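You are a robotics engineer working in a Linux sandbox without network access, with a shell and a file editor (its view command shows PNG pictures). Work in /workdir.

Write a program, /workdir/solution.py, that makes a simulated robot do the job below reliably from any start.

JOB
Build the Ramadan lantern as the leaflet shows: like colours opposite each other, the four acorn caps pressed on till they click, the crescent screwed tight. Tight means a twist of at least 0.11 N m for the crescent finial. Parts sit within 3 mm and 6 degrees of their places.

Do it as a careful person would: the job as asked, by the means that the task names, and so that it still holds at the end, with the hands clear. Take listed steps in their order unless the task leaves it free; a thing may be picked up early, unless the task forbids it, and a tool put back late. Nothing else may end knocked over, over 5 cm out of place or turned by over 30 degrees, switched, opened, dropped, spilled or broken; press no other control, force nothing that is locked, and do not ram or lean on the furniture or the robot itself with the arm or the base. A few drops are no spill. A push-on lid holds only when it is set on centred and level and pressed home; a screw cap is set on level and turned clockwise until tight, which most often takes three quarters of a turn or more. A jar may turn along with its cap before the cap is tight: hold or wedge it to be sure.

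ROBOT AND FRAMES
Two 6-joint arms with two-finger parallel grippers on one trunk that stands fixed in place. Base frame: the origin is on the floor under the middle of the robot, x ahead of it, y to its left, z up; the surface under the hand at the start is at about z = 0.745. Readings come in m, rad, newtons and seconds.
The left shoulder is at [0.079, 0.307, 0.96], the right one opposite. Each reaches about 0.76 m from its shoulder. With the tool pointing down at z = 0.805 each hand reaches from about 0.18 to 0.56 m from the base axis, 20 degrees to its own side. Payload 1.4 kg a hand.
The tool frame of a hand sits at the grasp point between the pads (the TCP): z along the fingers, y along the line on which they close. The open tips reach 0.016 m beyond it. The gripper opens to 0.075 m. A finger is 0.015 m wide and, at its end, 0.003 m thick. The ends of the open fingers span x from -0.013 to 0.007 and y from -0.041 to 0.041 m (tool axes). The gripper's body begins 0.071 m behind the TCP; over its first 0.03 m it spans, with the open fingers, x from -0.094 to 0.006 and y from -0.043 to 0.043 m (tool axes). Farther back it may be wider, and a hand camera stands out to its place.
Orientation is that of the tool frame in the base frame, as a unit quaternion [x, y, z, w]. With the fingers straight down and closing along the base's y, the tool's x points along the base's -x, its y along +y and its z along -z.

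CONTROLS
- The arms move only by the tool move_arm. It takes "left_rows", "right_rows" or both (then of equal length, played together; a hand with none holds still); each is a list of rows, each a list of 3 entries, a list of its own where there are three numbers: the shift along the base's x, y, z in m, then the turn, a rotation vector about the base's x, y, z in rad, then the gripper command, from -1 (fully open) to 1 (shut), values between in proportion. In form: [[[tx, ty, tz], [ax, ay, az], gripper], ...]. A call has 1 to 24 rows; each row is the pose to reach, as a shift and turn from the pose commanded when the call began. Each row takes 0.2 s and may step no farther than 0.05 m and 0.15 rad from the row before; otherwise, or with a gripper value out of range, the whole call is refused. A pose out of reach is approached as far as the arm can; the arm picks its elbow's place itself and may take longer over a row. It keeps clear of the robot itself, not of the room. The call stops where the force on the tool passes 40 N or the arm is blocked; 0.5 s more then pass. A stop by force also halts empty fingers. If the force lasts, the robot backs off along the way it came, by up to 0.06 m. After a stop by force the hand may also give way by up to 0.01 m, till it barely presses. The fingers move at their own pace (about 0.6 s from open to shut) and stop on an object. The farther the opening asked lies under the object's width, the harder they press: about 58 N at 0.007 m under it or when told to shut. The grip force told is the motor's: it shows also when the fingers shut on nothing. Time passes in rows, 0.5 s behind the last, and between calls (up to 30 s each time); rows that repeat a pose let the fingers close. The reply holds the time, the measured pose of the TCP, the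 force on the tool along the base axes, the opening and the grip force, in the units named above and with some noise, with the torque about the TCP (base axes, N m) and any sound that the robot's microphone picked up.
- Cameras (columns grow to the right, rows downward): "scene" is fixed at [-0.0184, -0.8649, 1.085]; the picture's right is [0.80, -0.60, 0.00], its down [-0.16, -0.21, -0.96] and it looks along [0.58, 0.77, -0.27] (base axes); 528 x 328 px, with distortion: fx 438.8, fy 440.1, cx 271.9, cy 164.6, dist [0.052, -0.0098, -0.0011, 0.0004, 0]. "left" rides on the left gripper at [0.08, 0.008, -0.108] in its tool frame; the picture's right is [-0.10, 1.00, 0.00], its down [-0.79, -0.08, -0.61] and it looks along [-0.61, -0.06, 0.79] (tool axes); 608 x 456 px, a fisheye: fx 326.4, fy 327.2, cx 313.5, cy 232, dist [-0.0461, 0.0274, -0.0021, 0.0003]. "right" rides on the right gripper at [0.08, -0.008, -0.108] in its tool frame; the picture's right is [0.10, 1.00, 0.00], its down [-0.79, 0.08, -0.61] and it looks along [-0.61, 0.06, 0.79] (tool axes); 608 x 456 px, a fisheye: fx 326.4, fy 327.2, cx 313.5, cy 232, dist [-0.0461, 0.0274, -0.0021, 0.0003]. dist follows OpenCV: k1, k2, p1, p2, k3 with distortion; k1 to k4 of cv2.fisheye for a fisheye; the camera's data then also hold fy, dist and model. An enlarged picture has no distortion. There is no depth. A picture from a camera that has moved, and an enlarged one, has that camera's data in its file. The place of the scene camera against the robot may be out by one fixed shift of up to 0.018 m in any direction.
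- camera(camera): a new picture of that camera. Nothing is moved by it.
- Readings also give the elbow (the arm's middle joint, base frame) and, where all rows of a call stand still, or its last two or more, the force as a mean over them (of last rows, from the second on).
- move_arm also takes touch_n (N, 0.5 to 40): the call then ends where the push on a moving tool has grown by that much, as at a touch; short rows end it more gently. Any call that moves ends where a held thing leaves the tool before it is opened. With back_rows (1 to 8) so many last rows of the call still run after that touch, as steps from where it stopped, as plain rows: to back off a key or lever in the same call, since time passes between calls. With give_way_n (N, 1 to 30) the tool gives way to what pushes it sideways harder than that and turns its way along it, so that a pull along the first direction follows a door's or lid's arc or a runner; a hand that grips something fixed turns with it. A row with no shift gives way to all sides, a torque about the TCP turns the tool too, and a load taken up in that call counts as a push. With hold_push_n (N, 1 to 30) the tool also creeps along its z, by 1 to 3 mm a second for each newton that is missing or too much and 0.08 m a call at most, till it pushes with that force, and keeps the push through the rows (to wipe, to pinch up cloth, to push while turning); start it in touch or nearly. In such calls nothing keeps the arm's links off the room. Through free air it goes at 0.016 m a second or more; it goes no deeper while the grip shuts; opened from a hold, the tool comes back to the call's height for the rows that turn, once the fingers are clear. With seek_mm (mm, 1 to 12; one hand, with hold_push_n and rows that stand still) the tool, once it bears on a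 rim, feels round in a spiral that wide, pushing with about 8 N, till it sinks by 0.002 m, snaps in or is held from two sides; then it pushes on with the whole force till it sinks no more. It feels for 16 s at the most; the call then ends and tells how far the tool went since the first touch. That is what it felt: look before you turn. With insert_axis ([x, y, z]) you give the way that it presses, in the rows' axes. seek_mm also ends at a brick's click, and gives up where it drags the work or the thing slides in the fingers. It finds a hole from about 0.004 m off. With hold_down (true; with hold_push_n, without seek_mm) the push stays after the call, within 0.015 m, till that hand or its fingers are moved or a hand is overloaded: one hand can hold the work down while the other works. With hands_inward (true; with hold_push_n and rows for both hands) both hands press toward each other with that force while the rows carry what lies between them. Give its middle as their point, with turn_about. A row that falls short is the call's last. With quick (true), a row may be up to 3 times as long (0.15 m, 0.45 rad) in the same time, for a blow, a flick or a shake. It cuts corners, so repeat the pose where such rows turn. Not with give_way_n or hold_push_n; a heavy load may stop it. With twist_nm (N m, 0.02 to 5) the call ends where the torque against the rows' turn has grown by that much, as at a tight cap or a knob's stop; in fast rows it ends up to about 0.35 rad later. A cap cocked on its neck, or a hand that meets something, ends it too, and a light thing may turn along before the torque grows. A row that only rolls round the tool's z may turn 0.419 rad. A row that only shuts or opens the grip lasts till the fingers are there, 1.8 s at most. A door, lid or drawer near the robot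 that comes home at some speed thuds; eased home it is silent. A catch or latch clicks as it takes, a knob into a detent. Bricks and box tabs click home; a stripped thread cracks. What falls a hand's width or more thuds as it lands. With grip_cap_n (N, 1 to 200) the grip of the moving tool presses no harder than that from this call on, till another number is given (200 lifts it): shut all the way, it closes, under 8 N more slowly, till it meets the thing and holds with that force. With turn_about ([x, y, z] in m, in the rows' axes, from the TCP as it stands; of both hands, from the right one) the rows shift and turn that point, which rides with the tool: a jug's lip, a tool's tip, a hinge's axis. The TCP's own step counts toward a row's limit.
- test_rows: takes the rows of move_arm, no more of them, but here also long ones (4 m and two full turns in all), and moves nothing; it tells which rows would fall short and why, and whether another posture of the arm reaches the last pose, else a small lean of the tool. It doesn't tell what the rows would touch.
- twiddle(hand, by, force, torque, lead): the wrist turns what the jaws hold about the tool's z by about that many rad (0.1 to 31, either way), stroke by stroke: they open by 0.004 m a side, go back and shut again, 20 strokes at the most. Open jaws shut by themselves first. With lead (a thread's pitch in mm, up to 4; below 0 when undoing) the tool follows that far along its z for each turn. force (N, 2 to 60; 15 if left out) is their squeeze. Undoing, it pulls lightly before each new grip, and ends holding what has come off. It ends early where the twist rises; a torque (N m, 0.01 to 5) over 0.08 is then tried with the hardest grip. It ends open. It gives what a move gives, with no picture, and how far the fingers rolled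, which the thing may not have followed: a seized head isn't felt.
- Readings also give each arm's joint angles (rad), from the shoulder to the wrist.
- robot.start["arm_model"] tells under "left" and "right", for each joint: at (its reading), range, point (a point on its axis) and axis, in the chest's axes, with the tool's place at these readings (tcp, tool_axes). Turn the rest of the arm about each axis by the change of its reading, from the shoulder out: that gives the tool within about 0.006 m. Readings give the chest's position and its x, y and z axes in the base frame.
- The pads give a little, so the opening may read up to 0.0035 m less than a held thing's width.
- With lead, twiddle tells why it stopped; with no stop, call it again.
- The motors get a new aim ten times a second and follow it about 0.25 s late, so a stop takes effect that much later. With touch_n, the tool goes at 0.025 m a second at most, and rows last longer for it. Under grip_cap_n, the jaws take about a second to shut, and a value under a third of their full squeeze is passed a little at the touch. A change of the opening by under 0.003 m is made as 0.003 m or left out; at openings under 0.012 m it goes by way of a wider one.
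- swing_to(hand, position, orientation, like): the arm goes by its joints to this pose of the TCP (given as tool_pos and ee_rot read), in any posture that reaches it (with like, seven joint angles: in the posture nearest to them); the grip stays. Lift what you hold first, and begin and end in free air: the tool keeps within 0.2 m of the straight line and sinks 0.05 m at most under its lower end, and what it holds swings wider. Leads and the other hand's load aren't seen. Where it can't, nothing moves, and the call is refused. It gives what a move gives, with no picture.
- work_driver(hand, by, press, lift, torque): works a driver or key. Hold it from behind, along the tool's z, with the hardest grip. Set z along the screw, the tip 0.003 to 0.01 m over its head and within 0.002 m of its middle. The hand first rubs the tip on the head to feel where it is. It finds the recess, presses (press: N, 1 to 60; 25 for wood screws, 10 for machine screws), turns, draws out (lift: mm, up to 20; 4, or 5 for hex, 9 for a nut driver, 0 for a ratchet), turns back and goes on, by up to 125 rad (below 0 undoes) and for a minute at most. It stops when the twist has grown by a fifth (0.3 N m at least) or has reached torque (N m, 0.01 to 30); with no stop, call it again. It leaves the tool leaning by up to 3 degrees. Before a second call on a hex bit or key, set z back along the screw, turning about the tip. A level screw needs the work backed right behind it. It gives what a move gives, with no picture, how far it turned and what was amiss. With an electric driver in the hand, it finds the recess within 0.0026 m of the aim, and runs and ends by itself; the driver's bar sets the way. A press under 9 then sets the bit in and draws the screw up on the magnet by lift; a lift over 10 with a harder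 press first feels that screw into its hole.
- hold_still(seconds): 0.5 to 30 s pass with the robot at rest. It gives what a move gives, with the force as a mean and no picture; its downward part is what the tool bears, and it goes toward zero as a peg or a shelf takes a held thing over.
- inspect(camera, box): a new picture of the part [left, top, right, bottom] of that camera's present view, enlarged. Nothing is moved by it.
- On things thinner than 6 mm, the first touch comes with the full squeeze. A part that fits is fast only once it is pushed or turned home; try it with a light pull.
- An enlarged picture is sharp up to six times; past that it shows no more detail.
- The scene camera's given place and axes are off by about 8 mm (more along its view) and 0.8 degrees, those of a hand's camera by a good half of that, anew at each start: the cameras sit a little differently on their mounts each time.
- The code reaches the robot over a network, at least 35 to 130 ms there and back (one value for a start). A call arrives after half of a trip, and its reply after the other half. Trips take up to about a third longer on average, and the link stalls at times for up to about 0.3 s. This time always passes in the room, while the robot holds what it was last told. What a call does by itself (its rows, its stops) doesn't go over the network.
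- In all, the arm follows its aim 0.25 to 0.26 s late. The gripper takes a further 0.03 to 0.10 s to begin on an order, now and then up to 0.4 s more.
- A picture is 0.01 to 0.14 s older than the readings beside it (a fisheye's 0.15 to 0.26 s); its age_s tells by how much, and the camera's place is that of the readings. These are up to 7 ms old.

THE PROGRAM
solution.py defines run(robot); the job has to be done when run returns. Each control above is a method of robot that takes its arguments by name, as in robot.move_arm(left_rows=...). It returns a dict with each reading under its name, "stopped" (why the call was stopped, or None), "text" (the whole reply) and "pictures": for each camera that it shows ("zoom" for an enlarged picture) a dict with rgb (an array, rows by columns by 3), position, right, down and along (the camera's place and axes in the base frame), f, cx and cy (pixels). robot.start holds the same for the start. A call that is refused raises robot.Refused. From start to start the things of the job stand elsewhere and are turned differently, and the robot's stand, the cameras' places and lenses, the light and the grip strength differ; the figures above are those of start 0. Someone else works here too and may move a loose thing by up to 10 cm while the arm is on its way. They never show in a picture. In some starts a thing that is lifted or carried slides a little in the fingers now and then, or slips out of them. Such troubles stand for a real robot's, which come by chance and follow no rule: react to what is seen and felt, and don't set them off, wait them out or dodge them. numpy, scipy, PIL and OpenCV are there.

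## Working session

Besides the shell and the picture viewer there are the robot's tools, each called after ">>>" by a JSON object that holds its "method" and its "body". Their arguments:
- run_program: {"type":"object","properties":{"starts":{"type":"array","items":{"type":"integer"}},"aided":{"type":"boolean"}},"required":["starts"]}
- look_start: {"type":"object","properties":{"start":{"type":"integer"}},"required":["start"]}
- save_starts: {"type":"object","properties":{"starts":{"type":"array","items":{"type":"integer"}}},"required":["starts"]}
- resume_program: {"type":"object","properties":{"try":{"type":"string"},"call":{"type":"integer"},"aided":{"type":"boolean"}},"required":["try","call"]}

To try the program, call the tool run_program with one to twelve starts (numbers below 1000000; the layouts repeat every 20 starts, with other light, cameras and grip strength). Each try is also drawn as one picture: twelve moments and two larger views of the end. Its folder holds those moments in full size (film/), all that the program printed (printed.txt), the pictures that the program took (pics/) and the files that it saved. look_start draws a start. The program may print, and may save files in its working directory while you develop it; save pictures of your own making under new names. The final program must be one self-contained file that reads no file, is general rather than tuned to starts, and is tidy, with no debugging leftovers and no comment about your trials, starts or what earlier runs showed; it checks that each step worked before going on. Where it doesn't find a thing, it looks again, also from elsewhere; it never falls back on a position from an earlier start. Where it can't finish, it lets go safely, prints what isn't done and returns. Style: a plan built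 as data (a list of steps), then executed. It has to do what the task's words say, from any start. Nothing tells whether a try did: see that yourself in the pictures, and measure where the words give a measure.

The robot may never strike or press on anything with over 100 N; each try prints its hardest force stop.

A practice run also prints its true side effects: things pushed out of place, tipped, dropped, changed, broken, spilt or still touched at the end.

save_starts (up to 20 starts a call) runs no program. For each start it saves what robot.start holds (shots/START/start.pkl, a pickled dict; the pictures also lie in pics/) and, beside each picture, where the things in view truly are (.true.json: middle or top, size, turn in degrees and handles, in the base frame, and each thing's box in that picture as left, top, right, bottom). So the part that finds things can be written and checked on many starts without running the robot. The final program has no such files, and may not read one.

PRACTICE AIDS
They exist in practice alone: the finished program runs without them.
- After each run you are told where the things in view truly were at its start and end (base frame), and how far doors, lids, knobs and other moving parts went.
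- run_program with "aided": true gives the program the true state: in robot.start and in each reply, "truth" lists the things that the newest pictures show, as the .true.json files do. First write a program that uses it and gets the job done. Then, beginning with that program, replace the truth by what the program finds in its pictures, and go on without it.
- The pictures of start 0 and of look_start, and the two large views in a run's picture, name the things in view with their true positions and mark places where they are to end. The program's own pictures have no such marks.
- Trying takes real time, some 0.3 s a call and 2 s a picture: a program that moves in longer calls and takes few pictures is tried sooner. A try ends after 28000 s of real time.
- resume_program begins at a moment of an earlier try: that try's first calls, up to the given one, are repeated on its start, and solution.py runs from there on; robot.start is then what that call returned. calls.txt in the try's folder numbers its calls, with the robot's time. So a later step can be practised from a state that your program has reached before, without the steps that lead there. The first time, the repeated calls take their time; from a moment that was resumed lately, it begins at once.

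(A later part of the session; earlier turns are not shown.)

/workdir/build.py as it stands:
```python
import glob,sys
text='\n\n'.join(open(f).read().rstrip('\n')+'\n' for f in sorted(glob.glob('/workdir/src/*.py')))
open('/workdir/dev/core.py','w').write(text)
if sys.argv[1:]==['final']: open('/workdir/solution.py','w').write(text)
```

```bash
cd /workdir && cat src/85_build.py src/90_plan.py
```

```text
# ---------------------------------------------------------------------------- building

ATTEMPTS = 10
BEST_PLACE = np.array([0.34, 0.02])
BASE_FRICTION = 8.0
BASE_TRAILS = np.array([[0.06], [0.035], [0.1]])   # the likely one, a short one and a long one
PRESS_FORCES = (10, 16, 22, 28, 33, 37)
TIGHT = 0.25
PITCH = 0.8 * MM
FIRST_TURN = 8 * DEG
MOST_STROKES = 40
STROKE_STEP = 0.035


@dataclass
class Step:
    """One step of the plan. A part's seat is in the lantern's frame; the heights are in millimetres over the seat."""
    text: str
    action: object
    kind: Kind = None
    seat: np.ndarray = None
    entries: tuple = ()      # where the part has to find its way into or onto something
    clear: float = 0.0       # where it is clear of the lantern


def drawn(pose, pulls):
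    """The base's moves as its first rod is shifted so, and how far askew it is pulled.

    It swings in behind the rod, sooner or later: there is a row of moves for each of the trails.
    """
    rod = apply(pose, np.array([ROD_OFFSET, ROD_OFFSET, 0]) * MM)
    askew = wrapped(yaw_of(pose) + np.pi / 4 - np.arctan2(pulls[:, 1], pulls[:, 0]))
    left = 2 * np.arctan(np.tan(askew / 2) * np.exp(-np.linalg.norm(pulls, axis=1) / BASE_TRAILS))
    return shift(*pulls.T) @ about(rod, turn(Z, left - askew)), np.abs(askew)


def unhandiness(poses):
    """How badly the base stands for the arms. With a corner toward the robot, a far pane's grooves are out of reach."""
    return np.hypot(np.linalg.norm(poses[..., :2, 3] - BEST_PLACE, axis=-1), 0.035 * (1 - np.cos(4 * yaw_of(poses))))


class Builder(Handler):
    """Carries out the steps of the plan."""

    @property
    def holder(self):
        return next((arm for arm in self.arms if arm.held), None)

    def carry_out(self, step):
        """Does a step; where something goes wrong, it takes stock and tries again."""
        lost = False
        for attempt in range(ATTEMPTS):
            self.whim = 0.5 * attempt
            try:
                if attempt:
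                    lost |= self.free_hands()
                    if step.kind and self.taken(step.seat):
                        return
                    if lost and self.lantern is not None:
                        self.look_for(step)
                    lost = False
                    if self.holder and (attempt >= 3 or self.holder.grip.rough):
                        self.set_aside(self.holder)
                return step.action(self, step)
            except Trouble as trouble:
                print(f"While trying to {step.text}: {trouble}")
                lost |= isinstance(trouble, Lost)
        raise Trouble(f"{ATTEMPTS} tries have failed")

    def look_for(self, step):
        """Looks round. A part that is nowhere on the table will be looked for at its seat."""
        self.look_round()
        if step.kind and not self.holder and not self.perched:
            if sum(thing.kind is step.kind for thing in self.loose + self.built) < step.kind.count:
                self.loose.append(Thing(step.kind, self.lantern @ step.seat))

    def stand_back(self):
        """Puts down what the hands still hold, and parks them."""
        self.free_hands()
        if self.holder:
            self.set_aside(self.holder)
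        if self.active:
            self.park(self.active)

    def free_hands(self):
        """Gets the hands out from among the things after a mishap. Returns whether a part has been dropped."""
        dropped = False
        for arm in self.arms:
            if arm.held and arm.width < EMPTY:
                arm.held, arm.weight, dropped = None, 0.0, True
            if arm.way_out is not None:
                arm.relax()
                if not arm.held and not arm.gap:
                    arm.set_gap(max(arm.grip.opening, arm.width + 10 * MM))
                self.withdraw(arm)
            if not arm.command_known:
                arm.take_command()
        return dropped

    def look_over(self, step):
        self.get_bearings()

    # the base

    def plan_drag(self):
        """How to draw the base to a handier pose, as (hold on a rod, the rod's shift); None if there is little to gain."""
        obstacles = self.obstacles(self.arms[0], [BASE])
        least = min(obstacles.clearance(BASE.shape, self.lantern) - 1.5 * MM, 4 * MM)
        pulls = np.mgrid[-0.24:0.1:0.01, -0.16:0.17:0.01].reshape(2, -1).T
        options = []
        for pose in BASE.alike(self.lantern):
            takes = self.holds(BASE.grips, pose[None], lifts(0.08))
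            moves, askew = drawn(pose, pulls)
            misses = unhandiness(moves @ pose).mean(0) + 0.012 * askew
            useful = (misses < unhandiness(pose) - 0.015) & (askew < 1.5) & self.table.holds((moves[0] @ pose)[:, :3, 3], 0.09)
            options += [(miss, pull, takes) for miss, pull in zip(misses[useful], pulls[useful]) if takes]
        for _, pull, takes in sorted(options, key=lambda option: option[0]):
            pose = takes[0].pose
            moves = drawn(pose, np.linspace(pull, pull / 6, 6))[0]
            gaps = (obstacles.clearance(BASE.shape, each) for each in np.concatenate(moves @ pose))
            if next(gaps) > 10 * MM and all(gap > least for gap in gaps):
                moves = np.concatenate([lifts(0.08) @ moves[0, 0], moves[0, 1:]])
                take = best_pair(takes, self.holds(BASE.grips, pose[None], moves, [BASE], takes))[1]
                if take:
                    return take, pull
        return None

    def slide_base(self, step):
        """Draws the base by one of its rods to where both hands reach all of it."""
        for _ in range(4):
            plan = self.plan_drag()
            if plan is None:
                break
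            self.drag(*plan)
        self.lantern = turned_like(self.lantern, np.eye(4))

    def drag(self, take, pull):
        """Shifts the rod, with the hand turning as the base is likely to swing."""
        arm, before = take.arm, self.lantern
        tool = self.clasp(take, BASE, 0.08)
        moves = drawn(tool @ inverse(take.grip.pose), np.linspace(0, pull, int(np.linalg.norm(pull) / (5 * MM)) + 2))[0][0]
        arm.glide(tool, rest=0, push=BASE_FRICTION * unit([*pull, 0]))
        try:
            arm.shake_through(moves @ tool, 3)
        finally:
            arm.relax()
            self.lantern = levelled(arm.tool @ inverse(take.tool) @ before, TABLE_Z)
        arm.set_gap(24 * MM)
        self.withdraw(arm)
        self.locate_lantern(arm, [self.lantern])

    # the parts

    def line_up(self, step, seats, twist=0.0):
        """Fetches the part and brings it just over one of the seats, so that the hand can still turn it clockwise by the twist.

        Returns the arm, and its tool's pose with the part seated.
        """
        seats = np.concatenate([step.kind.alike(seat) for seat in seats])
        moves = np.concatenate([lifts(step.clear * MM), [about(self.lantern[:3, 3], turn(Z, -twist))]])
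        if not self.holder:
            self.fetch(step.kind, self.lantern @ seats, moves)
        arm = self.holder
        seat = inverse(self.lantern) @ self.carry(arm, self.lantern @ seats, moves, step.clear * MM)
        self.check_hold(arm)
        if step.kind.flat:
            self.watch_hold(arm)
        for within in (2.5, 0.9):
            tool = self.sight_lantern(arm)[0] @ seat @ inverse(arm.held.pose)
            if arm.aim[2, 3] - tool[2, 3] > (step.entries[0] + 40) * MM:
                arm.settle(shift(z=(step.clear - 12) * MM) @ tool, 2 * MM)
            arm.settle(shift(z=step.entries[0] * MM + HOVER) @ tool, within * MM)
            if within > 1:
                self.check_hold(arm)
        return arm, tool

    def insert(self, step):
        """Puts a part into its seat from above."""
        if self.perched and self.seated(step):
            return
        arm, tool = self.line_up(step, [step.seat])
        for entry in step.entries:
            if arm.aim[2, 3] - tool[2, 3] > (entry + 8) * MM:
                arm.glide(shift(z=(entry + 2) * MM) @ tool, 5 * MM, 2)
            tool = self.feel_down(arm, tool, entry * MM, min(3.5, entry / 2) * MM, None if entry == step.entries[0] else 1)
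        if step.entries[-1] > 6:
            arm.glide(shift(z=2 * MM) @ tool, 5 * MM, 0, LIGHT_PUSH)
            self.feel_down(arm, tool, 4 * MM, 1.5 * MM, 1)
        self.release(arm)
        self.check_seat(arm, step)

    def perch(self, step):
        """Stands a cap loosely on its rod, or on the handiest bare one if the hand that picks it up cannot reach its own."""
        bare = [rod for rod in turn(Z, np.arange(4) * np.pi / 2) @ step.seat if not self.taken(rod)]
        arm, tool = self.line_up(step, [step.seat] if self.perched or self.within_reach(step) else bare)
        self.feel_down(arm, tool, step.entries[0] * MM, 3.5 * MM)
        self.release(arm)

    def stands_on_pin(self, step):
        """Looks whether the part stands upright on its pin, and returns the part's pose in the lantern's frame if it does."""
        if self.perched and not self.holder:
            fit = self.locate(self.perched)
            pose = inverse(self.sight_lantern(self.active)[0]) @ fit.pose
            off = apply(inverse(step.seat), step.kind.middle(pose)) - step.kind.centre
            if np.linalg.norm(off[:2]) < 5 * MM and off[2] < (step.entries[0] + 1) * MM and pose[2, 2] > 0.9:
                return pose
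        return None

    def onto_pin(self, step, put_on):
        """Has the part put on till it is seen to stand on its pin, and returns its pose in the lantern's frame."""
        pose = self.stands_on_pin(step)
        for _ in range(2):
            if pose is None:
                put_on(step)
                pose = self.stands_on_pin(step)
        if pose is None:
            raise Trouble(f"the {step.kind.name} does not stay on its pin")
        return pose

    def press_on(self, step):
        """Stands a cap on its rod, takes it anew from above and presses it down till it clicks."""
        for arm in self.arms:
            arm.heard = ""
        self.onto_pin(step, self.perch)
        holds = self.holds(PRESSING_GRIPS, self.lantern @ CAP.alike(step.seat), lifts(PICK_HEIGHT), [self.perched])
        if not holds:
            raise Trouble(f"the {step.kind.name} cannot be reached from above")
        hold = min(holds, key=lambda hold: hold.cost + hold.grip.cost)
        arm = hold.arm
        tool = self.clasp(replace(hold, pose=shift(z=2 * MM) @ hold.pose), CAP, PICK_HEIGHT)
        try:
            for force in PRESS_FORCES:
                if not self.clicked:
                    arm.glide(shift(z=-2 * MM) @ tool, rest=2, push=-force * UP)
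            arm.glide(arm.aim, rest=0)
        finally:
            if self.clicked:
                self.book(step)
            self.unclasp(arm)
        if self.perched:
            raise Trouble(f"the {step.kind.name} does not click")

    @property
    def clicked(self):
        heard = " ".join(arm.heard for arm in self.arms)
        return heard.count("snap") + heard.count("click") > heard.count("pop")

    def taken(self, seat):
        return any(np.allclose(seat[:3, 3], thing.pose[:3, 3]) for thing in self.built)

    def within_reach(self, step):
        """Whether the arm that has the part, or is nearest to it, can easily bring it to its seat."""
        arms = [self.holder] if self.holder else [self.nearest_arm(thing.middle) for thing in self.loose if thing.kind is step.kind]
        holds = self.holds(SIDE_GRIPS, self.lantern @ step.kind.alike(step.seat), lifts(step.clear * MM))
        return any(hold.arm in arms and hold.cost < 1.8 for hold in holds)

    def screw_on(self, step):
        """Stands the crescent on its stud and turns it clockwise, stroke by stroke, till a fresh grip finds it tight."""
        pose = self.onto_pin(step, self.start_thread)
        yaw, height = yaw_of(pose), pose[2, 3] - step.seat[2, 3]
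        for _ in range(MOST_STROKES):
            turned, stopped = self.stroke(shift(z=np.clip(height, 0, 5 * MM)) @ step.seat @ turn(Z, yaw))
            yaw, height = yaw - turned, height - PITCH * turned / (2 * np.pi)
            if stopped and turned < 12 * DEG and self.seated(replace(step, seat=step.seat @ turn(Z, yaw))):
                return
        raise Trouble(f"the {step.kind.name} does not get tight")

    def start_thread(self, step):
        """Sets the crescent on its stud with a wiggle and a little turn, till a light pull shows that the thread has caught."""
        arm, tool = self.line_up(step, [step.seat, step.seat @ turn(Z, DOME.period)], FIRST_TURN)
        for place in self.feelers(tool):
            arm.glide(shift(z=step.entries[0] * MM + HOVER) @ place, 2 * MM, 4)
            goal = shift(z=(step.entries[0] - 3) * MM) @ place
            arm.glide(goal, 2 * MM, 5, LIGHT_PUSH)
            turns = about(apply(goal, arm.held.pose[:3, 3]), turn(Z, np.linspace(0, -FIRST_TURN, len(WIGGLE))))
            arm.shake_through(WIGGLE @ turns @ goal, 4)
            rest = arm.tool
            arm.glide(shift(z=rest[2, 3] + 6 * MM - goal[2, 3]) @ arm.aim, 2 * MM, 6)
            if arm.tool[2, 3] < rest[2, 3] + 3 * MM:
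                arm.glide(rest, 2 * MM, 5, LIGHT_PUSH)
                return self.release(arm)
        raise Trouble(f"the {step.kind.name} does not catch on its thread")

    def stroke(self, pose):
        """Turns the crescent, which has that pose on the lantern, as far as a hand can.

        Returns how far it has gone, and whether the twist has stopped it.
        """
        poses, thing = self.lantern @ CRESCENT.alike(pose), self.perched
        for angle in np.arange(150, 29, -15) * DEG:
            turns = about(poses[0, :3, 3], turn(Z, np.linspace(0, -angle, 7)))
            holds = self.holds(TURNING_GRIPS, poses, np.concatenate([turns, shift(z=PICK_HEIGHT) @ turns[[0, -1]]]), [thing])
            if holds:
                break
        else:
            raise Trouble("no hand can turn the crescent")
        hold = min(holds, key=lambda hold: hold.cost + hold.grip.cost)
        arm = hold.arm
        tool = self.clasp(hold, CRESCENT, PICK_HEIGHT)
        try:
            arm.glide(tool, rest=3, push=2 * LIGHT_PUSH)
            axis = (tool @ inverse(hold.grip.pose))[:3, 3]
            stopped = arm.twist(about(axis, turn(Z, -np.arange(0, angle, STROKE_STEP))) @ tool, TIGHT)
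        finally:
            turned = -difference(arm.tool, tool)[5]
            thing.pose = self.lantern @ pose @ turn(Z, -turned)
            self.unclasp(arm)
        return turned, stopped

    def seated(self, step):
        """Looks from another place whether the part on the lantern sits in its seat after all."""
        self.locate(self.perched)
        try:
            self.check_seat(self.active, step)
        except Trouble:
            return False
        return True

    def check_seat(self, arm, step):
        """Makes sure that the part which has been let go sits in its seat."""
        thing = self.perched
        lantern, picture = self.sight_lantern(arm)
        seat = min(lantern @ step.kind.alike(step.seat), key=lambda pose: np.abs(pose - thing.pose).sum())
        roots = spread(0.5, 0.5, 0.4, 1), spread(1.5, 4, 2, 3)
        fit = likeliest(picture, step.kind.shape, seat, roots, self.bodies(without=[thing]), step.kind.colour)
        off = difference(fit.pose, seat)
        if fit.quality < GOOD_FIT or np.linalg.norm(off[:2]) > 3 * MM or off[2] > 2.5 * MM:
            raise Trouble(f"the {step.kind.name} does not sit in its place")
        self.book(step)

    def book(self, step):
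        self.loose.remove(self.perched)
        self.built.append(Thing(step.kind, step.seat))
# ---------------------------------------------------------------------------- the plan

def seat(x, y, z, yaw=0):
    return shift(x * MM, y * MM, z * MM) @ turn(Z, yaw * DEG)


CORNERS = square(ROD_OFFSET)[[0, 3, 1, 2]]   # the far ones first
SIDES = ((RED_PANE, ROD_OFFSET, 0, 90), (RED_PANE, -ROD_OFFSET, 0, 90), (GREEN_PANE, 0, -ROD_OFFSET, 0), (GREEN_PANE, 0, ROD_OFFSET, 0))

PLAN = [
    Step("look over the table", Builder.look_over),
    Step("draw the base within reach", Builder.slide_base),
    Step("set the candle holder into the base", Builder.insert, HOLDER, seat(0, 0, 11.5), (5.5,), 128),
    Step("stand the candle in the holder", Builder.insert, CANDLE, seat(0, 0, 14.5), (15,), 125),
    *[Step(f"slide pillar {number} over its rod", Builder.insert, PILLAR, seat(x, y, 11.5), (107.5, 5.5), 128)
      for number, (x, y) in enumerate(CORNERS, 1)],
    *[Step(f"slide a {kind.name} into the grooves", Builder.insert, kind, seat(x, y, 17, yaw), (89.5,), 122)
      for kind, x, y, yaw in SIDES],
    Step("lay the top plate over the rods", Builder.insert, TOP, seat(0, 0, 106.5), (12.5,), 36),
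    *[Step(f"press acorn cap {number} onto its rod", Builder.press_on, CAP, seat(x, y, 109.5), (9.5,), 34)
      for number, (x, y) in enumerate(CORNERS, 1)],
    Step("set the dome into the collar", Builder.insert, DOME, seat(0, 0, 113.5), (9,), 36),
    Step("screw the crescent onto the dome", Builder.screw_on, CRESCENT, seat(0, 0, 178.9), (7.8,), 28),
]


def run(robot):
    builder = Builder(robot)
    for number, step in enumerate(PLAN):
        try:
            builder.carry_out(step)
        except Trouble as trouble:
            print(f"Giving up, since {trouble}. Not done:", *[left.text for left in PLAN[number:]], sep="\n- ")
            break
    else:
        print("The lantern is built.")
    for _ in range(3):
        try:
            return builder.stand_back()
        except Trouble as trouble:
            print(f"While clearing the hands: {trouble}")
```

```bash
cd /workdir && export OMP_NUM_THREADS=1 OPENBLAS_NUM_THREADS=1 && python3 build.py final && cp solution.py dev/final_035.py && python3 -c "import ast;ast.parse(open('solution.py').read())" && wc -l solution.py && grep -n "import" solution.py
```

```text
2441 solution.py
7:import itertools
8:from contextlib import contextmanager, suppress
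9:from dataclasses import dataclass, field, replace
10:from functools import cached_property
12:import cv2
13:import numpy as np
14:from scipy import ndimage
15:from scipy.optimize import least_squares
16:from scipy.spatial import ConvexHull, cKDTree
17:from scipy.spatial.transform import Rotation
```

>>> {"method": "run_program", "body": {"starts": [53,54,55,56,57,58,59,60,61,62,65,71]}}

```text
start 53: the program ran to its end; ended at 2612 s after 1050 calls; force stops 0; side effects: none; picture: runs/035_start53/film.png
truly, at the start (base frame, m): brass lantern base middle [0.4, 0.106, 0.805], turned -94.0 degrees; grooved pillar middle [0.302, 0.305, 0.797], turned -89.0 degrees; grooved pillar middle [0.366, 0.307, 0.797], turned -89.0 degrees; grooved pillar middle [0.43, 0.308, 0.797], turned -89.0 degrees; grooved pillar middle [0.494, 0.309, 0.797], turned -89.0 degrees; red glass pane middle [0.333, 0.506, 0.794], turned -89.0 degrees; green glass pane middle [0.336, 0.401, 0.794], turned -89.0 degrees; green glass pane middle [0.453, 0.509, 0.794], turned -89.0 degrees; red glass pane middle [0.456, 0.404, 0.794], turned -89.0 degrees; candle holder middle [0.305, -0.056, 0.759], turned -89.0 degrees; battery candle middle [0.336, -0.158, 0.781], turned 146.0 degrees; lantern top plate middle [0.468, -0.087, 0.758], turned -179.0 degrees; lantern dome middle [0.464, -0.197, 0.786], turned -89.0 degrees; acorn cap middle [0.272, -0.266, 0.757], turned 4.0 degrees; acorn cap middle [0.403, -0.183, 0.757], turned 78.0 degrees; acorn cap middle [0.465, -0.268, 0.757], turned -48.0 degrees
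truly, at the end (base frame, m): brass lantern base middle [0.372, 0.077, 0.805], turned -89.0 degrees; grooved pillar middle [0.331, 0.117, 0.804], turned -89.0 degrees; grooved pillar middle [0.411, 0.118, 0.804], turned -89.0 degrees; grooved pillar middle [0.412, 0.038, 0.804], turned -89.0 degrees; grooved pillar middle [0.333, 0.036, 0.804], turned -89.0 degrees; red glass pane middle [0.412, 0.078, 0.806], turned 91.0 degrees; green glass pane middle [0.373, 0.037, 0.806], turned -179.0 degrees; green glass pane middle [0.371, 0.117, 0.806], turned -179.0 degrees; red glass pane middle [0.332, 0.076, 0.806], turned 91.0 degrees; candle holder middle [0.371, 0.076, 0.766], turned -79.0 degrees; battery candle middle [0.371, 0.075, 0.791], turned 125.0 degrees; lantern top plate middle [0.372, 0.077, 0.86], turned -90.0 degrees; lantern dome middle [0.372, 0.077, 0.896], turned -2.0 degrees; acorn cap middle [0.332, 0.116, 0.865], turned -120.0 degrees; acorn cap middle [0.413, 0.037, 0.865], turned -120.0 degrees; acorn cap middle [0.412, 0.117, 0.865], turned -66.0 degrees
The lantern is built.

start 54: the program ran to its end; ended at 2516 s after 1041 calls; force stops 0; side effects: none; picture: runs/035_start54/film.png
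truly, at the start (base frame, m): brass lantern base middle [0.424, 0.096, 0.805], turned -91.0 degrees; grooved pillar middle [0.299, 0.257, 0.797], turned -90.0 degrees; grooved pillar middle [0.363, 0.257, 0.797], turned -90.0 degrees; grooved pillar middle [0.427, 0.257, 0.797], turned -90.0 degrees; grooved pillar middle [0.491, 0.257, 0.797], turned -90.0 degrees; red glass pane middle [0.335, 0.457, 0.794], turned -90.0 degrees; green glass pane middle [0.335, 0.352, 0.794], turned -90.0 degrees; green glass pane middle [0.455, 0.457, 0.794], turned -90.0 degrees; red glass pane middle [0.455, 0.352, 0.794], turned -90.0 degrees; candle holder middle [0.342, -0.119, 0.759], turned 35.0 degrees; battery candle middle [0.337, -0.184, 0.781], turned -53.0 degrees; lantern top plate middle [0.45, -0.114, 0.758], turned 178.0 degrees; lantern dome middle [0.46, -0.248, 0.786], turned -88.0 degrees; acorn cap middle [0.399, -0.234, 0.757], turned 44.0 degrees; acorn cap middle [0.414, -0.309, 0.757], turned -107.0 degrees; acorn cap middle [0.561, -0.329, 0.752], turned 1.0 degrees
truly, at the end (base frame, m): brass lantern base middle [0.348, 0.026, 0.805], turned -89.0 degrees; grooved pillar middle [0.307, 0.066, 0.804], turned 1.0 degrees; grooved pillar middle [0.387, 0.067, 0.804], turned -89.0 degrees; grooved pillar middle [0.389, -0.013, 0.804], turned -89.0 degrees; grooved pillar middle [0.308, -0.014, 0.804], turned -179.0 degrees; red glass pane middle [0.388, 0.027, 0.806], turned 91.0 degrees; green glass pane middle [0.349, -0.014, 0.806], turned -179.0 degrees; green glass pane middle [0.347, 0.066, 0.806], turned -179.0 degrees; red glass pane middle [0.307, 0.026, 0.806], turned 91.0 degrees; lantern top plate middle [0.348, 0.026, 0.86], turned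 -180.0 degrees; lantern dome middle [0.348, 0.026, 0.896], turned -1.0 degrees; acorn cap middle [0.389, -0.013, 0.865], turned -74.0 degrees; acorn cap middle [0.387, 0.067, 0.865], turned -33.0 degrees; acorn cap middle [0.307, 0.065, 0.865], turned 42.0 degrees; acorn cap middle [0.309, -0.015, 0.865], turned -76.0 degrees; crescent finial middle [0.348, 0.026, 0.948], turned -180.0 degrees
The lantern is built.

start 55: the program ran to its end; ended at 2544 s after 1064 calls; force stops 0; side effects: none; picture: runs/035_start55/film.png
truly, at the start (base frame, m): brass lantern base middle [0.428, -0.008, 0.805], turned -84.0 degrees; grooved pillar middle [0.349, 0.207, 0.797], turned -90.0 degrees; grooved pillar middle [0.413, 0.207, 0.797], turned -90.0 degrees; grooved pillar middle [0.477, 0.207, 0.797], turned -90.0 degrees; grooved pillar middle [0.541, 0.207, 0.797], turned -90.0 degrees; red glass pane middle [0.385, 0.407, 0.794], turned -90.0 degrees; green glass pane middle [0.385, 0.302, 0.794], turned -90.0 degrees; green glass pane middle [0.505, 0.407, 0.794], turned -90.0 degrees; red glass pane middle [0.505, 0.302, 0.794], turned -90.0 degrees; candle holder middle [0.391, -0.15, 0.759], turned 92.0 degrees; battery candle middle [0.37, -0.211, 0.781], turned 86.0 degrees; lantern top plate middle [0.494, -0.186, 0.758], turned -91.0 degrees; lantern dome middle [0.511, -0.301, 0.786], turned -91.0 degrees; acorn cap middle [0.454, -0.275, 0.757], turned 136.0 degrees; acorn cap middle [0.442, -0.334, 0.757], turned 25.0 degrees; acorn cap middle [0.32, -0.334, 0.757], turned -155.0 degrees
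truly, at the end (base frame, m): brass lantern base middle [0.351, 0.025, 0.805], turned -82.0 degrees; grooved pillar middle [0.385, 0.071, 0.804], turned -81.0 degrees; grooved pillar middle [0.397, -0.009, 0.804], turned -172.0 degrees; grooved pillar middle [0.306, 0.059, 0.804], turned -82.0 degrees; grooved pillar middle [0.317, -0.02, 0.804], turned -172.0 degrees; red glass pane middle [0.391, 0.031, 0.806], turned 98.0 degrees; green glass pane middle [0.357, -0.014, 0.806], turned -172.0 degrees; green glass pane middle [0.345, 0.065, 0.806], turned -172.0 degrees; red glass pane middle [0.311, 0.019, 0.806], turned -82.0 degrees; lantern top plate middle [0.351, 0.025, 0.86], turned -83.0 degrees; lantern dome middle [0.351, 0.025, 0.896], turned -84.0 degrees; acorn cap middle [0.397, -0.009, 0.865], turned -112.0 degrees; acorn cap middle [0.385, 0.07, 0.865], turned -92.0 degrees; acorn cap middle [0.306, 0.059, 0.865], turned 140.0 degrees; acorn cap middle [0.318, -0.02, 0.865], turned 6.0 degrees; crescent finial middle [0.351, 0.025, 0.948], turned 6.0 degrees
The lantern is built.

start 56: the program ran to its end; ended at 3112 s after 1337 calls; force stops 0; side effects: none; picture: runs/035_start56/film.png
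truly, at the start (base frame, m): brass lantern base middle [0.437, 0.086, 0.805], turned -92.0 degrees; grooved pillar middle [0.299, 0.257, 0.797], turned -90.0 degrees; grooved pillar middle [0.363, 0.257, 0.797], turned -90.0 degrees; grooved pillar middle [0.427, 0.257, 0.797], turned -90.0 degrees; grooved pillar middle [0.491, 0.257, 0.797], turned -90.0 degrees; red glass pane middle [0.335, 0.457, 0.794], turned -90.0 degrees; green glass pane middle [0.335, 0.352, 0.794], turned -90.0 degrees; green glass pane middle [0.455, 0.457, 0.794], turned -90.0 degrees; red glass pane middle [0.455, 0.352, 0.794], turned -90.0 degrees; candle holder middle [0.288, -0.132, 0.759], turned -83.0 degrees; battery candle middle [0.379, -0.261, 0.781], turned -94.0 degrees; lantern top plate middle [0.417, -0.139, 0.758], turned 93.0 degrees; lantern dome middle [0.384, -0.323, 0.786], turned -84.0 degrees; acorn cap middle [0.483, -0.302, 0.757], turned -138.0 degrees; acorn cap middle [0.469, -0.251, 0.757], turned 18.0 degrees; acorn cap middle [0.523, -0.285, 0.757], turned -38.0 degrees
truly, at the end (base frame, m): brass lantern base middle [0.365, 0.031, 0.805], turned -95.0 degrees; grooved pillar middle [0.328, 0.074, 0.804], turned -5.0 degrees; grooved pillar middle [0.408, 0.067, 0.805], turned -96.0 degrees; grooved pillar middle [0.401, -0.012, 0.804], turned -95.0 degrees; grooved pillar middle [0.321, -0.006, 0.804], turned -95.0 degrees; green glass pane middle [0.361, -0.009, 0.806], turned 175.0 degrees; green glass pane middle [0.368, 0.071, 0.806], turned 175.0 degrees; red glass pane middle [0.325, 0.035, 0.806], turned 85.0 degrees; lantern top plate middle [0.365, 0.031, 0.86], turned 84.0 degrees; lantern dome middle [0.365, 0.031, 0.897], turned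 -97.0 degrees; acorn cap middle [0.408, 0.067, 0.865], turned -9.0 degrees; acorn cap middle [0.328, 0.074, 0.865], turned 140.0 degrees; acorn cap middle [0.401, -0.012, 0.865], turned 83.0 degrees; acorn cap middle [0.322, -0.006, 0.865], turned 20.0 degrees; crescent finial middle [0.365, 0.031, 0.948], turned 169.0 degrees; pane tray middle [0.395, 0.367, 0.758], turned -90.0 degrees
While trying to draw the base within reach: the left arm was stopped: stopped in row 21 (left hand): the held thing left the tool; the commanded pose is now the measured one
While trying to draw the base within reach: the lantern is not where it was
While trying to press acorn cap 2 onto its rod: the fingers missed the acorn cap
While trying to press acorn cap 3 onto its rod: the fingers missed the acorn cap
While trying to press acorn cap 4 onto its rod: the fingers missed the acorn cap
The lantern is built.

start 57: the program ran to its end; ended at 2558 s after 1075 calls; force stops 0; side effects: none; picture: runs/035_start57/film.png
truly, at the start (base frame, m): brass lantern base middle [0.473, 0.092, 0.805], turned -73.0 degrees; grooved pillar middle [0.349, 0.257, 0.797], turned -90.0 degrees; grooved pillar middle [0.413, 0.257, 0.797], turned -90.0 degrees; grooved pillar middle [0.477, 0.257, 0.797], turned -90.0 degrees; grooved pillar middle [0.541, 0.257, 0.797], turned -90.0 degrees; red glass pane middle [0.385, 0.457, 0.794], turned -90.0 degrees; green glass pane middle [0.385, 0.352, 0.794], turned -90.0 degrees; green glass pane middle [0.505, 0.457, 0.794], turned -90.0 degrees; red glass pane middle [0.505, 0.352, 0.794], turned -90.0 degrees; candle holder middle [0.33, -0.256, 0.759], turned 99.0 degrees; battery candle middle [0.611, -0.272,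 0.776], turned 72.0 degrees; lantern top plate middle [0.475, -0.154, 0.758], turned -92.0 degrees; lantern dome middle [0.484, -0.256, 0.786], turned -5.0 degrees; acorn cap middle [0.599, -0.318, 0.752], turned 13.0 degrees; acorn cap middle [0.416, -0.335, 0.757], turned -59.0 degrees; acorn cap middle [0.391, -0.234, 0.757], turned -172.0 degrees
truly, at the end (base frame, m): brass lantern base middle [0.358, 0.034, 0.805], turned -5.0 degrees; grooved pillar middle [0.401, 0.071, 0.804], turned -95.0 degrees; grooved pillar middle [0.394, -0.009, 0.804], turned -96.0 degrees; grooved pillar middle [0.322, 0.078, 0.805], turned 85.0 degrees; grooved pillar middle [0.314, -0.002, 0.804], turned 175.0 degrees; green glass pane middle [0.355, -0.005, 0.806], turned 175.0 degrees; green glass pane middle [0.361, 0.074, 0.806], turned 175.0 degrees; red glass pane middle [0.318, 0.038, 0.806], turned 85.0 degrees; lantern top plate middle [0.358, 0.034, 0.86], turned -6.0 degrees; lantern dome middle [0.358, 0.034, 0.897], turned 82.0 degrees; acorn cap middle [0.315, -0.002, 0.865], turned -114.0 degrees; acorn cap middle [0.401, 0.07, 0.865], turned 63.0 degrees; acorn cap middle [0.322, 0.077, 0.865], turned 180.0 degrees; acorn cap middle [0.394, -0.009, 0.865], turned -130.0 degrees; crescent finial middle [0.358, 0.034, 0.948], turned 171.0 degrees; pane tray middle [0.445, 0.367, 0.758], turned -90.0 degrees
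While trying to screw the crescent onto the dome: the right arm was stopped: stopped in row 13 (right hand): the held thing left the tool; the commanded pose is now the measured one
The lantern is built.

start 58: the program ran to its end; ended at 2634 s after 1087 calls; force stops 0; side effects: none; picture: runs/035_start58/film.png
truly, at the start (base frame, m): brass lantern base middle [0.489, -0.096, 0.805], turned -66.0 degrees; grooved pillar middle [0.349, 0.117, 0.797], turned -91.0 degrees; grooved pillar middle [0.413, 0.116, 0.797], turned -91.0 degrees; grooved pillar middle [0.477, 0.114, 0.797], turned -91.0 degrees; grooved pillar middle [0.54, 0.113, 0.797], turned -91.0 degrees; red glass pane middle [0.389, 0.316, 0.794], turned -91.0 degrees; green glass pane middle [0.387, 0.211, 0.794], turned -91.0 degrees; green glass pane middle [0.509, 0.314, 0.794], turned -91.0 degrees; red glass pane middle [0.507, 0.209, 0.794], turned -91.0 degrees; candle holder middle [0.356, -0.293, 0.759], turned 27.0 degrees; battery candle middle [0.355, -0.348, 0.781], turned -88.0 degrees; lantern top plate middle [0.488, -0.298, 0.758], turned -88.0 degrees; lantern dome middle [0.513, -0.412, 0.786], turned -88.0 degrees; acorn cap middle [0.344, -0.386, 0.757], turned 48.0 degrees; acorn cap middle [0.383, -0.439, 0.757], turned -163.0 degrees; acorn cap middle [0.452, -0.491, 0.757], turned -10.0 degrees
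truly, at the end (base frame, m): brass lantern base middle [0.367, -0.011, 0.805], turned -65.0 degrees; grooved pillar middle [0.386, 0.043, 0.804], turned -155.0 degrees; grooved pillar middle [0.421, -0.03, 0.804], turned -155.0 degrees; grooved pillar middle [0.314, 0.008, 0.804], turned -155.0 degrees; grooved pillar middle [0.348, -0.064, 0.804], turned -155.0 degrees; red glass pane middle [0.404, 0.006, 0.806], turned 115.0 degrees; green glass pane middle [0.385, -0.047, 0.806], turned 25.0 degrees; green glass pane middle [0.35, 0.025, 0.806], turned -155.0 degrees; red glass pane middle [0.331, -0.028, 0.806], turned -65.0 degrees; lantern top plate middle [0.367, -0.011, 0.86], turned -66.0 degrees; lantern dome middle [0.367, -0.011, 0.896], turned -67.0 degrees; acorn cap middle [0.386, 0.042, 0.865], turned 82.0 degrees; acorn cap middle [0.421, -0.03, 0.865], turned -85.0 degrees; acorn cap middle [0.348, -0.064, 0.865], turned -88.0 degrees; acorn cap middle [0.314, 0.008, 0.865], turned -19.0 degrees; crescent finial middle [0.367, -0.011, 0.948], turned -155.0 degrees
While trying to slide a red pane into the grooves: the red pane does not go in
The lantern is built.

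start 59: the program ran to its end; ended at 2763 s after 1150 calls; force stops 0; side effects: none; picture: runs/035_start59/film.png
truly, at the start (base frame, m): brass lantern base middle [0.444, 0.152, 0.805], turned -83.0 degrees; grooved pillar middle [0.351, 0.317, 0.797], turned -90.0 degrees; grooved pillar middle [0.415, 0.318, 0.797], turned -90.0 degrees; grooved pillar middle [0.479, 0.318, 0.797], turned -90.0 degrees; grooved pillar middle [0.543, 0.319, 0.797], turned -90.0 degrees; red glass pane middle [0.386, 0.518, 0.794], turned -90.0 degrees; green glass pane middle [0.387, 0.413, 0.794], turned -90.0 degrees; green glass pane middle [0.506, 0.518, 0.794], turned -90.0 degrees; red glass pane middle [0.507, 0.413, 0.794], turned -90.0 degrees; candle holder middle [0.381, -0.112, 0.759], turned -173.0 degrees; battery candle middle [0.364, -0.194, 0.781], turned 87.0 degrees; lantern top plate middle [0.489, -0.112, 0.758], turned -87.0 degrees; lantern dome middle [0.515, -0.225, 0.786], turned -87.0 degrees; acorn cap middle [0.443, -0.26, 0.757], turned -170.0 degrees; acorn cap middle [0.332, -0.27, 0.757], turned 142.0 degrees; acorn cap middle [0.45, -0.296, 0.757], turned -72.0 degrees
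truly, at the end (base frame, m): brass lantern base middle [0.367, 0.067, 0.805], turned -83.0 degrees; grooved pillar middle [0.402, 0.112, 0.804], turned -83.0 degrees; grooved pillar middle [0.412, 0.032, 0.804], turned -83.0 degrees; grooved pillar middle [0.322, 0.102, 0.804], turned -173.0 degrees; grooved pillar middle [0.332, 0.022, 0.804], turned -173.0 degrees; red glass pane middle [0.406, 0.072, 0.806], turned 97.0 degrees; green glass pane middle [0.372, 0.027, 0.806], turned -173.0 degrees; green glass pane middle [0.362, 0.107, 0.806], turned -173.0 degrees; red glass pane middle [0.327, 0.062, 0.806], turned 97.0 degrees; lantern top plate middle [0.367, 0.067, 0.86], turned -84.0 degrees; lantern dome middle [0.367, 0.067, 0.896], turned -85.0 degrees; acorn cap middle [0.323, 0.101, 0.865], turned 13.0 degrees; acorn cap middle [0.333, 0.022, 0.865], turned -111.0 degrees; acorn cap middle [0.412, 0.032, 0.865], turned -86.0 degrees; acorn cap middle [0.402, 0.111, 0.865], turned -100.0 degrees; crescent finial middle [0.367, 0.067, 0.948], turned -177.0 degrees
While trying to draw the base within reach: the left arm was stopped: stopped in row 6 (left hand): the held thing left the tool; the commanded pose is now the measured one
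While trying to set the candle holder into the base: the right arm was stopped: stopped in row 5 (right hand): the held thing left the tool; the commanded pose is now the measured one
The lantern is built.

start 60: the program ran to its end; ended at 2608 s after 1123 calls; force stops 0; side effects: none; picture: runs/035_start60/film.png
truly, at the start (base frame, m): brass lantern base middle [0.446, -0.078, 0.805], turned -113.0 degrees; grooved pillar middle [0.349, 0.107, 0.797], turned -90.0 degrees; grooved pillar middle [0.413, 0.107, 0.797], turned -90.0 degrees; grooved pillar middle [0.477, 0.107, 0.797], turned -90.0 degrees; grooved pillar middle [0.541, 0.107, 0.797], turned -90.0 degrees; red glass pane middle [0.385, 0.307, 0.794], turned -90.0 degrees; green glass pane middle [0.385, 0.202, 0.794], turned -90.0 degrees; green glass pane middle [0.505, 0.307, 0.794], turned -90.0 degrees; red glass pane middle [0.505, 0.202, 0.794], turned -90.0 degrees; candle holder middle [0.436, -0.394, 0.759], turned 167.0 degrees; battery candle middle [0.374, -0.35, 0.781], turned 69.0 degrees; lantern top plate middle [0.487, -0.303, 0.758], turned -90.0 degrees; lantern dome middle [0.541, -0.486, 0.786], turned -128.0 degrees; acorn cap middle [0.313, -0.367, 0.757], turned 33.0 degrees; acorn cap middle [0.354, -0.397, 0.757], turned 136.0 degrees; acorn cap middle [0.611, -0.35, 0.752], turned 13.0 degrees
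truly, at the end (base frame, m): brass lantern base middle [0.349, -0.018, 0.805], turned -87.0 degrees; grooved pillar middle [0.387, 0.024, 0.804], turned -87.0 degrees; grooved pillar middle [0.391, -0.056, 0.804], turned -177.0 degrees; grooved pillar middle [0.307, 0.02, 0.804], turned -177.0 degrees; grooved pillar middle [0.311, -0.06, 0.804], turned -177.0 degrees; red glass pane middle [0.389, -0.016, 0.806], turned 92.0 degrees; green glass pane middle [0.35, -0.058, 0.806], turned 3.0 degrees; green glass pane middle [0.347, 0.022, 0.806], turned 3.0 degrees; red glass pane middle [0.309, -0.02, 0.806], turned -87.0 degrees; candle holder middle [0.348, -0.019, 0.766], turned -119.0 degrees; battery candle middle [0.348, -0.019, 0.791], turned 111.0 degrees; lantern top plate middle [0.349, -0.018, 0.86], turned -88.0 degrees; lantern dome middle [0.349, -0.018, 0.896], turned 0.0 degrees; acorn cap middle [0.391, -0.056, 0.865], turned 1.0 degrees; acorn cap middle [0.387, 0.024, 0.865], turned 17.0 degrees; acorn cap middle [0.311, -0.06, 0.865], turned -91.0 degrees
While trying to look over the table: the left arm's views of the base do not agree
The lantern is built.

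start 61: the program ran to its end; ended at 2589 s after 1057 calls; force stops 0; side effects: none; picture: runs/035_start61/film.png
truly, at the start (base frame, m): brass lantern base middle [0.461, 0.01, 0.805], turned -74.0 degrees; grooved pillar middle [0.345, 0.216, 0.797], turned -90.0 degrees; grooved pillar middle [0.409, 0.215, 0.797], turned -90.0 degrees; grooved pillar middle [0.473, 0.215, 0.797], turned -90.0 degrees; grooved pillar middle [0.537, 0.214, 0.797], turned -90.0 degrees; red glass pane middle [0.382, 0.415, 0.794], turned -90.0 degrees; green glass pane middle [0.381, 0.31, 0.794], turned -90.0 degrees; green glass pane middle [0.502, 0.414, 0.794], turned -90.0 degrees; red glass pane middle [0.501, 0.309, 0.794], turned -90.0 degrees; candle holder middle [0.366, -0.148, 0.759], turned -14.0 degrees; battery candle middle [0.356, -0.225, 0.781], turned -42.0 degrees; lantern top plate middle [0.472, -0.184, 0.758], turned -84.0 degrees; lantern dome middle [0.529, -0.288, 0.786], turned 150.0 degrees; acorn cap middle [0.366, -0.373, 0.757], turned -140.0 degrees; acorn cap middle [0.409, -0.271, 0.757], turned 149.0 degrees; acorn cap middle [0.498, -0.385, 0.757], turned -5.0 degrees
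truly, at the end (base frame, m): brass lantern base middle [0.351, 0.024, 0.805], turned -86.0 degrees; grooved pillar middle [0.388, 0.067, 0.804], turned -86.0 degrees; grooved pillar middle [0.393, -0.013, 0.804], turned -176.0 degrees; grooved pillar middle [0.308, 0.061, 0.804], turned -86.0 degrees; grooved pillar middle [0.313, -0.019, 0.804], turned -176.0 degrees; red glass pane middle [0.39, 0.027, 0.806], turned 94.0 degrees; green glass pane middle [0.354, -0.016, 0.806], turned -176.0 degrees; green glass pane middle [0.348, 0.064, 0.806], turned -176.0 degrees; red glass pane middle [0.31, 0.022, 0.806], turned 94.0 degrees; lantern top plate middle [0.351, 0.024, 0.86], turned -87.0 degrees; lantern dome middle [0.351, 0.024, 0.896], turned -179.0 degrees; acorn cap middle [0.388, 0.066, 0.865], turned -79.0 degrees; acorn cap middle [0.308, 0.061, 0.865], turned -151.0 degrees; acorn cap middle [0.313, -0.019, 0.865], turned -107.0 degrees; acorn cap middle [0.393, -0.014, 0.865], turned -117.0 degrees; crescent finial middle [0.351, 0.024, 0.948], turned -178.0 degrees
The lantern is built.

start 62: the program ran to its end; ended at 2820 s after 1175 calls; force stops 0; side effects: none; picture: runs/035_start62/film.png
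truly, at the start (base frame, m): brass lantern base middle [0.485, 0.102, 0.805], turned -65.0 degrees; grooved pillar middle [0.391, 0.317, 0.797], turned -93.0 degrees; grooved pillar middle [0.455, 0.314, 0.797], turned -93.0 degrees; grooved pillar middle [0.518, 0.31, 0.797], turned -93.0 degrees; grooved pillar middle [0.582, 0.307, 0.797], turned -93.0 degrees; red glass pane middle [0.438, 0.515, 0.794], turned -93.0 degrees; green glass pane middle [0.432, 0.41, 0.794], turned -93.0 degrees; green glass pane middle [0.557, 0.508, 0.794], turned -93.0 degrees; red glass pane middle [0.552, 0.404, 0.794], turned -93.0 degrees; candle holder middle [0.439, -0.145, 0.759], turned -31.0 degrees; battery candle middle [0.372, -0.166, 0.781], turned -64.0 degrees; lantern top plate middle [0.545, -0.093, 0.758], turned -90.0 degrees; lantern dome middle [0.565, -0.208, 0.786], turned -90.0 degrees; acorn cap middle [0.595, -0.284, 0.757], turned 121.0 degrees; acorn cap middle [0.451, -0.085, 0.757], turned 121.0 degrees; acorn cap middle [0.37, -0.302, 0.757], turned -115.0 degrees
truly, at the end (base frame, m): brass lantern base middle [0.394, 0.073, 0.805], turned -7.0 degrees; grooved pillar middle [0.429, 0.028, 0.804], turned -98.0 degrees; grooved pillar middle [0.359, 0.118, 0.804], turned -97.0 degrees; grooved pillar middle [0.349, 0.038, 0.804], turned -97.0 degrees; green glass pane middle [0.389, 0.033, 0.806], turned 173.0 degrees; red glass pane middle [0.354, 0.078, 0.806], turned 83.0 degrees; lantern top plate middle [0.394, 0.073, 0.86], turned -8.0 degrees; lantern dome middle [0.394, 0.072, 0.896], turned -9.0 degrees; acorn cap middle [0.439, 0.107, 0.865], turned -133.0 degrees; acorn cap middle [0.429, 0.028, 0.865], turned -94.0 degrees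; acorn cap middle [0.35, 0.038, 0.865], turned 148.0 degrees; acorn cap middle [0.359, 0.117, 0.865], turned -129.0 degrees; crescent finial middle [0.394, 0.072, 0.948], turned 168.0 degrees; pane tray middle [0.492, 0.422, 0.758], turned -93.0 degrees; fittings tray middle [0.495, -0.173, 0.751], turned -94.0 degrees
While trying to draw the base within reach: the lantern is not where it was
While trying to press acorn cap 3 onto its rod: the fingers missed the acorn cap
The lantern is built.

start 65: the program ran to its end; ended at 2740 s after 1139 calls; force stops 0; side effects: none; picture: runs/035_start65/film.png
truly, at the start (base frame, m): brass lantern base middle [0.454, -0.094, 0.805], turned -100.0 degrees; grooved pillar middle [0.357, 0.119, 0.797], turned -91.0 degrees; grooved pillar middle [0.421, 0.118, 0.797], turned -91.0 degrees; grooved pillar middle [0.485, 0.117, 0.797], turned -91.0 degrees; grooved pillar middle [0.549, 0.116, 0.797], turned -91.0 degrees; red glass pane middle [0.397, 0.318, 0.794], turned -91.0 degrees; green glass pane middle [0.395, 0.213, 0.794], turned -91.0 degrees; green glass pane middle [0.517, 0.316, 0.794], turned -91.0 degrees; red glass pane middle [0.515, 0.211, 0.794], turned -91.0 degrees; candle holder middle [0.351, -0.267, 0.759], turned -86.0 degrees; battery candle middle [0.382, -0.351, 0.781], turned -41.0 degrees; lantern top plate middle [0.487, -0.287, 0.758], turned -86.0 degrees; lantern dome middle [0.516, -0.4, 0.786], turned -86.0 degrees; acorn cap middle [0.437, -0.368, 0.757], turned 127.0 degrees; acorn cap middle [0.385, -0.414, 0.757], turned -155.0 degrees; acorn cap middle [0.331, -0.472, 0.757], turned 11.0 degrees
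truly, at the end (base frame, m): brass lantern base middle [0.388, -0.01, 0.805], turned -96.0 degrees; grooved pillar middle [0.431, 0.026, 0.804], turned -96.0 degrees; grooved pillar middle [0.423, -0.054, 0.804], turned -96.0 degrees; grooved pillar middle [0.352, 0.034, 0.804], turned -96.0 degrees; grooved pillar middle [0.343, -0.045, 0.804], turned -96.0 degrees; red glass pane middle [0.427, -0.013, 0.806], turned 84.0 degrees; green glass pane middle [0.383, -0.049, 0.806], turned -6.0 degrees; green glass pane middle [0.392, 0.03, 0.806], turned 174.0 degrees; red glass pane middle [0.348, -0.006, 0.806], turned -96.0 degrees; candle holder middle [0.387, -0.01, 0.766], turned -75.0 degrees; battery candle middle [0.387, -0.011, 0.791], turned 28.0 degrees; lantern top plate middle [0.388, -0.01, 0.86], turned -7.0 degrees; lantern dome middle [0.388, -0.01, 0.896], turned -8.0 degrees; acorn cap middle [0.423, -0.054, 0.865], turned -130.0 degrees; acorn cap middle [0.432, 0.026, 0.865], turned -134.0 degrees; acorn cap middle [0.352, 0.034, 0.865], turned -62.0 degrees
While trying to draw the base within reach: the lantern is not where it was
The lantern is built.

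start 71: the program ran to its end; ended at 2651 s after 1116 calls; force stops 0; side effects: none; picture: runs/035_start71/film.png
truly, at the start (base frame, m): brass lantern base middle [0.503, 0.124, 0.805], turned -68.0 degrees; grooved pillar middle [0.4, 0.305, 0.797], turned -88.0 degrees; grooved pillar middle [0.464, 0.307, 0.797], turned -88.0 degrees; grooved pillar middle [0.528, 0.308, 0.797], turned -88.0 degrees; grooved pillar middle [0.592, 0.31, 0.797], turned -88.0 degrees; red glass pane middle [0.43, 0.506, 0.794], turned -88.0 degrees; green glass pane middle [0.433, 0.401, 0.794], turned -88.0 degrees; green glass pane middle [0.55, 0.509, 0.794], turned -88.0 degrees; red glass pane middle [0.553, 0.404, 0.794], turned -88.0 degrees; candle holder middle [0.397, -0.045, 0.759], turned 26.0 degrees; battery candle middle [0.46, -0.101, 0.781], turned 15.0 degrees; lantern top plate middle [0.559, -0.075, 0.758], turned -4.0 degrees; lantern dome middle [0.603, -0.251, 0.786], turned 30.0 degrees; acorn cap middle [0.445, -0.303, 0.757], turned 20.0 degrees; acorn cap middle [0.489, -0.24, 0.757], turned 117.0 degrees; acorn cap middle [0.398, -0.18, 0.757], turned -11.0 degrees
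truly, at the end (base frame, m): brass lantern base middle [0.366, 0.088, 0.805], turned -16.0 degrees; grooved pillar middle [0.416, 0.116, 0.804], turned -106.0 degrees; grooved pillar middle [0.393, 0.039, 0.804], turned 164.0 degrees; grooved pillar middle [0.338, 0.138, 0.804], turned 74.0 degrees; grooved pillar middle [0.316, 0.061, 0.804], turned 164.0 degrees; red glass pane middle [0.405, 0.078, 0.806], turned 74.0 degrees; green glass pane middle [0.355, 0.051, 0.806], turned 164.0 degrees; green glass pane middle [0.377, 0.128, 0.806], turned 164.0 degrees; red glass pane middle [0.327, 0.099, 0.806], turned 74.0 degrees; lantern top plate middle [0.366, 0.088, 0.86], turned -107.0 degrees; lantern dome middle [0.366, 0.088, 0.896], turned 72.0 degrees; acorn cap middle [0.317, 0.061, 0.865], turned -135.0 degrees; acorn cap middle [0.416, 0.116, 0.865], turned -96.0 degrees; acorn cap middle [0.339, 0.138, 0.865], turned -95.0 degrees; acorn cap middle [0.394, 0.039, 0.865], turned -89.0 degrees; crescent finial middle [0.366, 0.088, 0.948], turned 163.0 degrees
While trying to slide pillar 2 over its rod: the left arm was stopped: stopped in row 7 (left hand): the held thing left the tool; the commanded pose is now the measured one
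The lantern is built.
```

```bash
cd /workdir && ls runs/035_start53 runs/035_start53/film | head -60 && tail -30 runs/035_start53/calls.txt | cut -c1-260
```

```text
runs/035_start53:
calls.txt
film
film.png
pics
printed.txt
solution.py

runs/035_start53/film:
00_0s.png
01_55s.png
02_110s.png
03_247s.png
04_389s.png
05_595s.png
06_823s.png
07_1020s.png
08_1256s.png
09_1725s.png
10_2128s.png
11_2612s.png
1021 2545.7 s move_arm
1022 2548.2 s move_arm
1023 2550.7 s move_arm
1024 2551.9 s move_arm
1025 2553.5 s move_arm
1026 2560.2 s move_arm
1027 2566.4 s move_arm
1028 2567.2 s move_arm
1029 2568.7 s move_arm
1030 2571.2 s move_arm
1031 2574.7 s move_arm
1032 2575.5 s swing_to
1033 2578.0 s move_arm
1034 2578.2 s inspect
1035 2582.9 s move_arm
1036 2585.6 s move_arm
1037 2588.2 s move_arm
1038 2591.9 s move_arm
1039 2594.4 s move_arm
1040 2595.6 s move_arm
1041 2597.2 s move_arm
1042 2598.7 s move_arm
1043 2599.5 s move_arm
1044 2600.6 s move_arm
1045 2603.0 s move_arm
1046 2605.2 s move_arm
1047 2606.1 s swing_to
1048 2606.2 s inspect
1049 2606.9 s inspect
1050 2611.7 s move_arm
```

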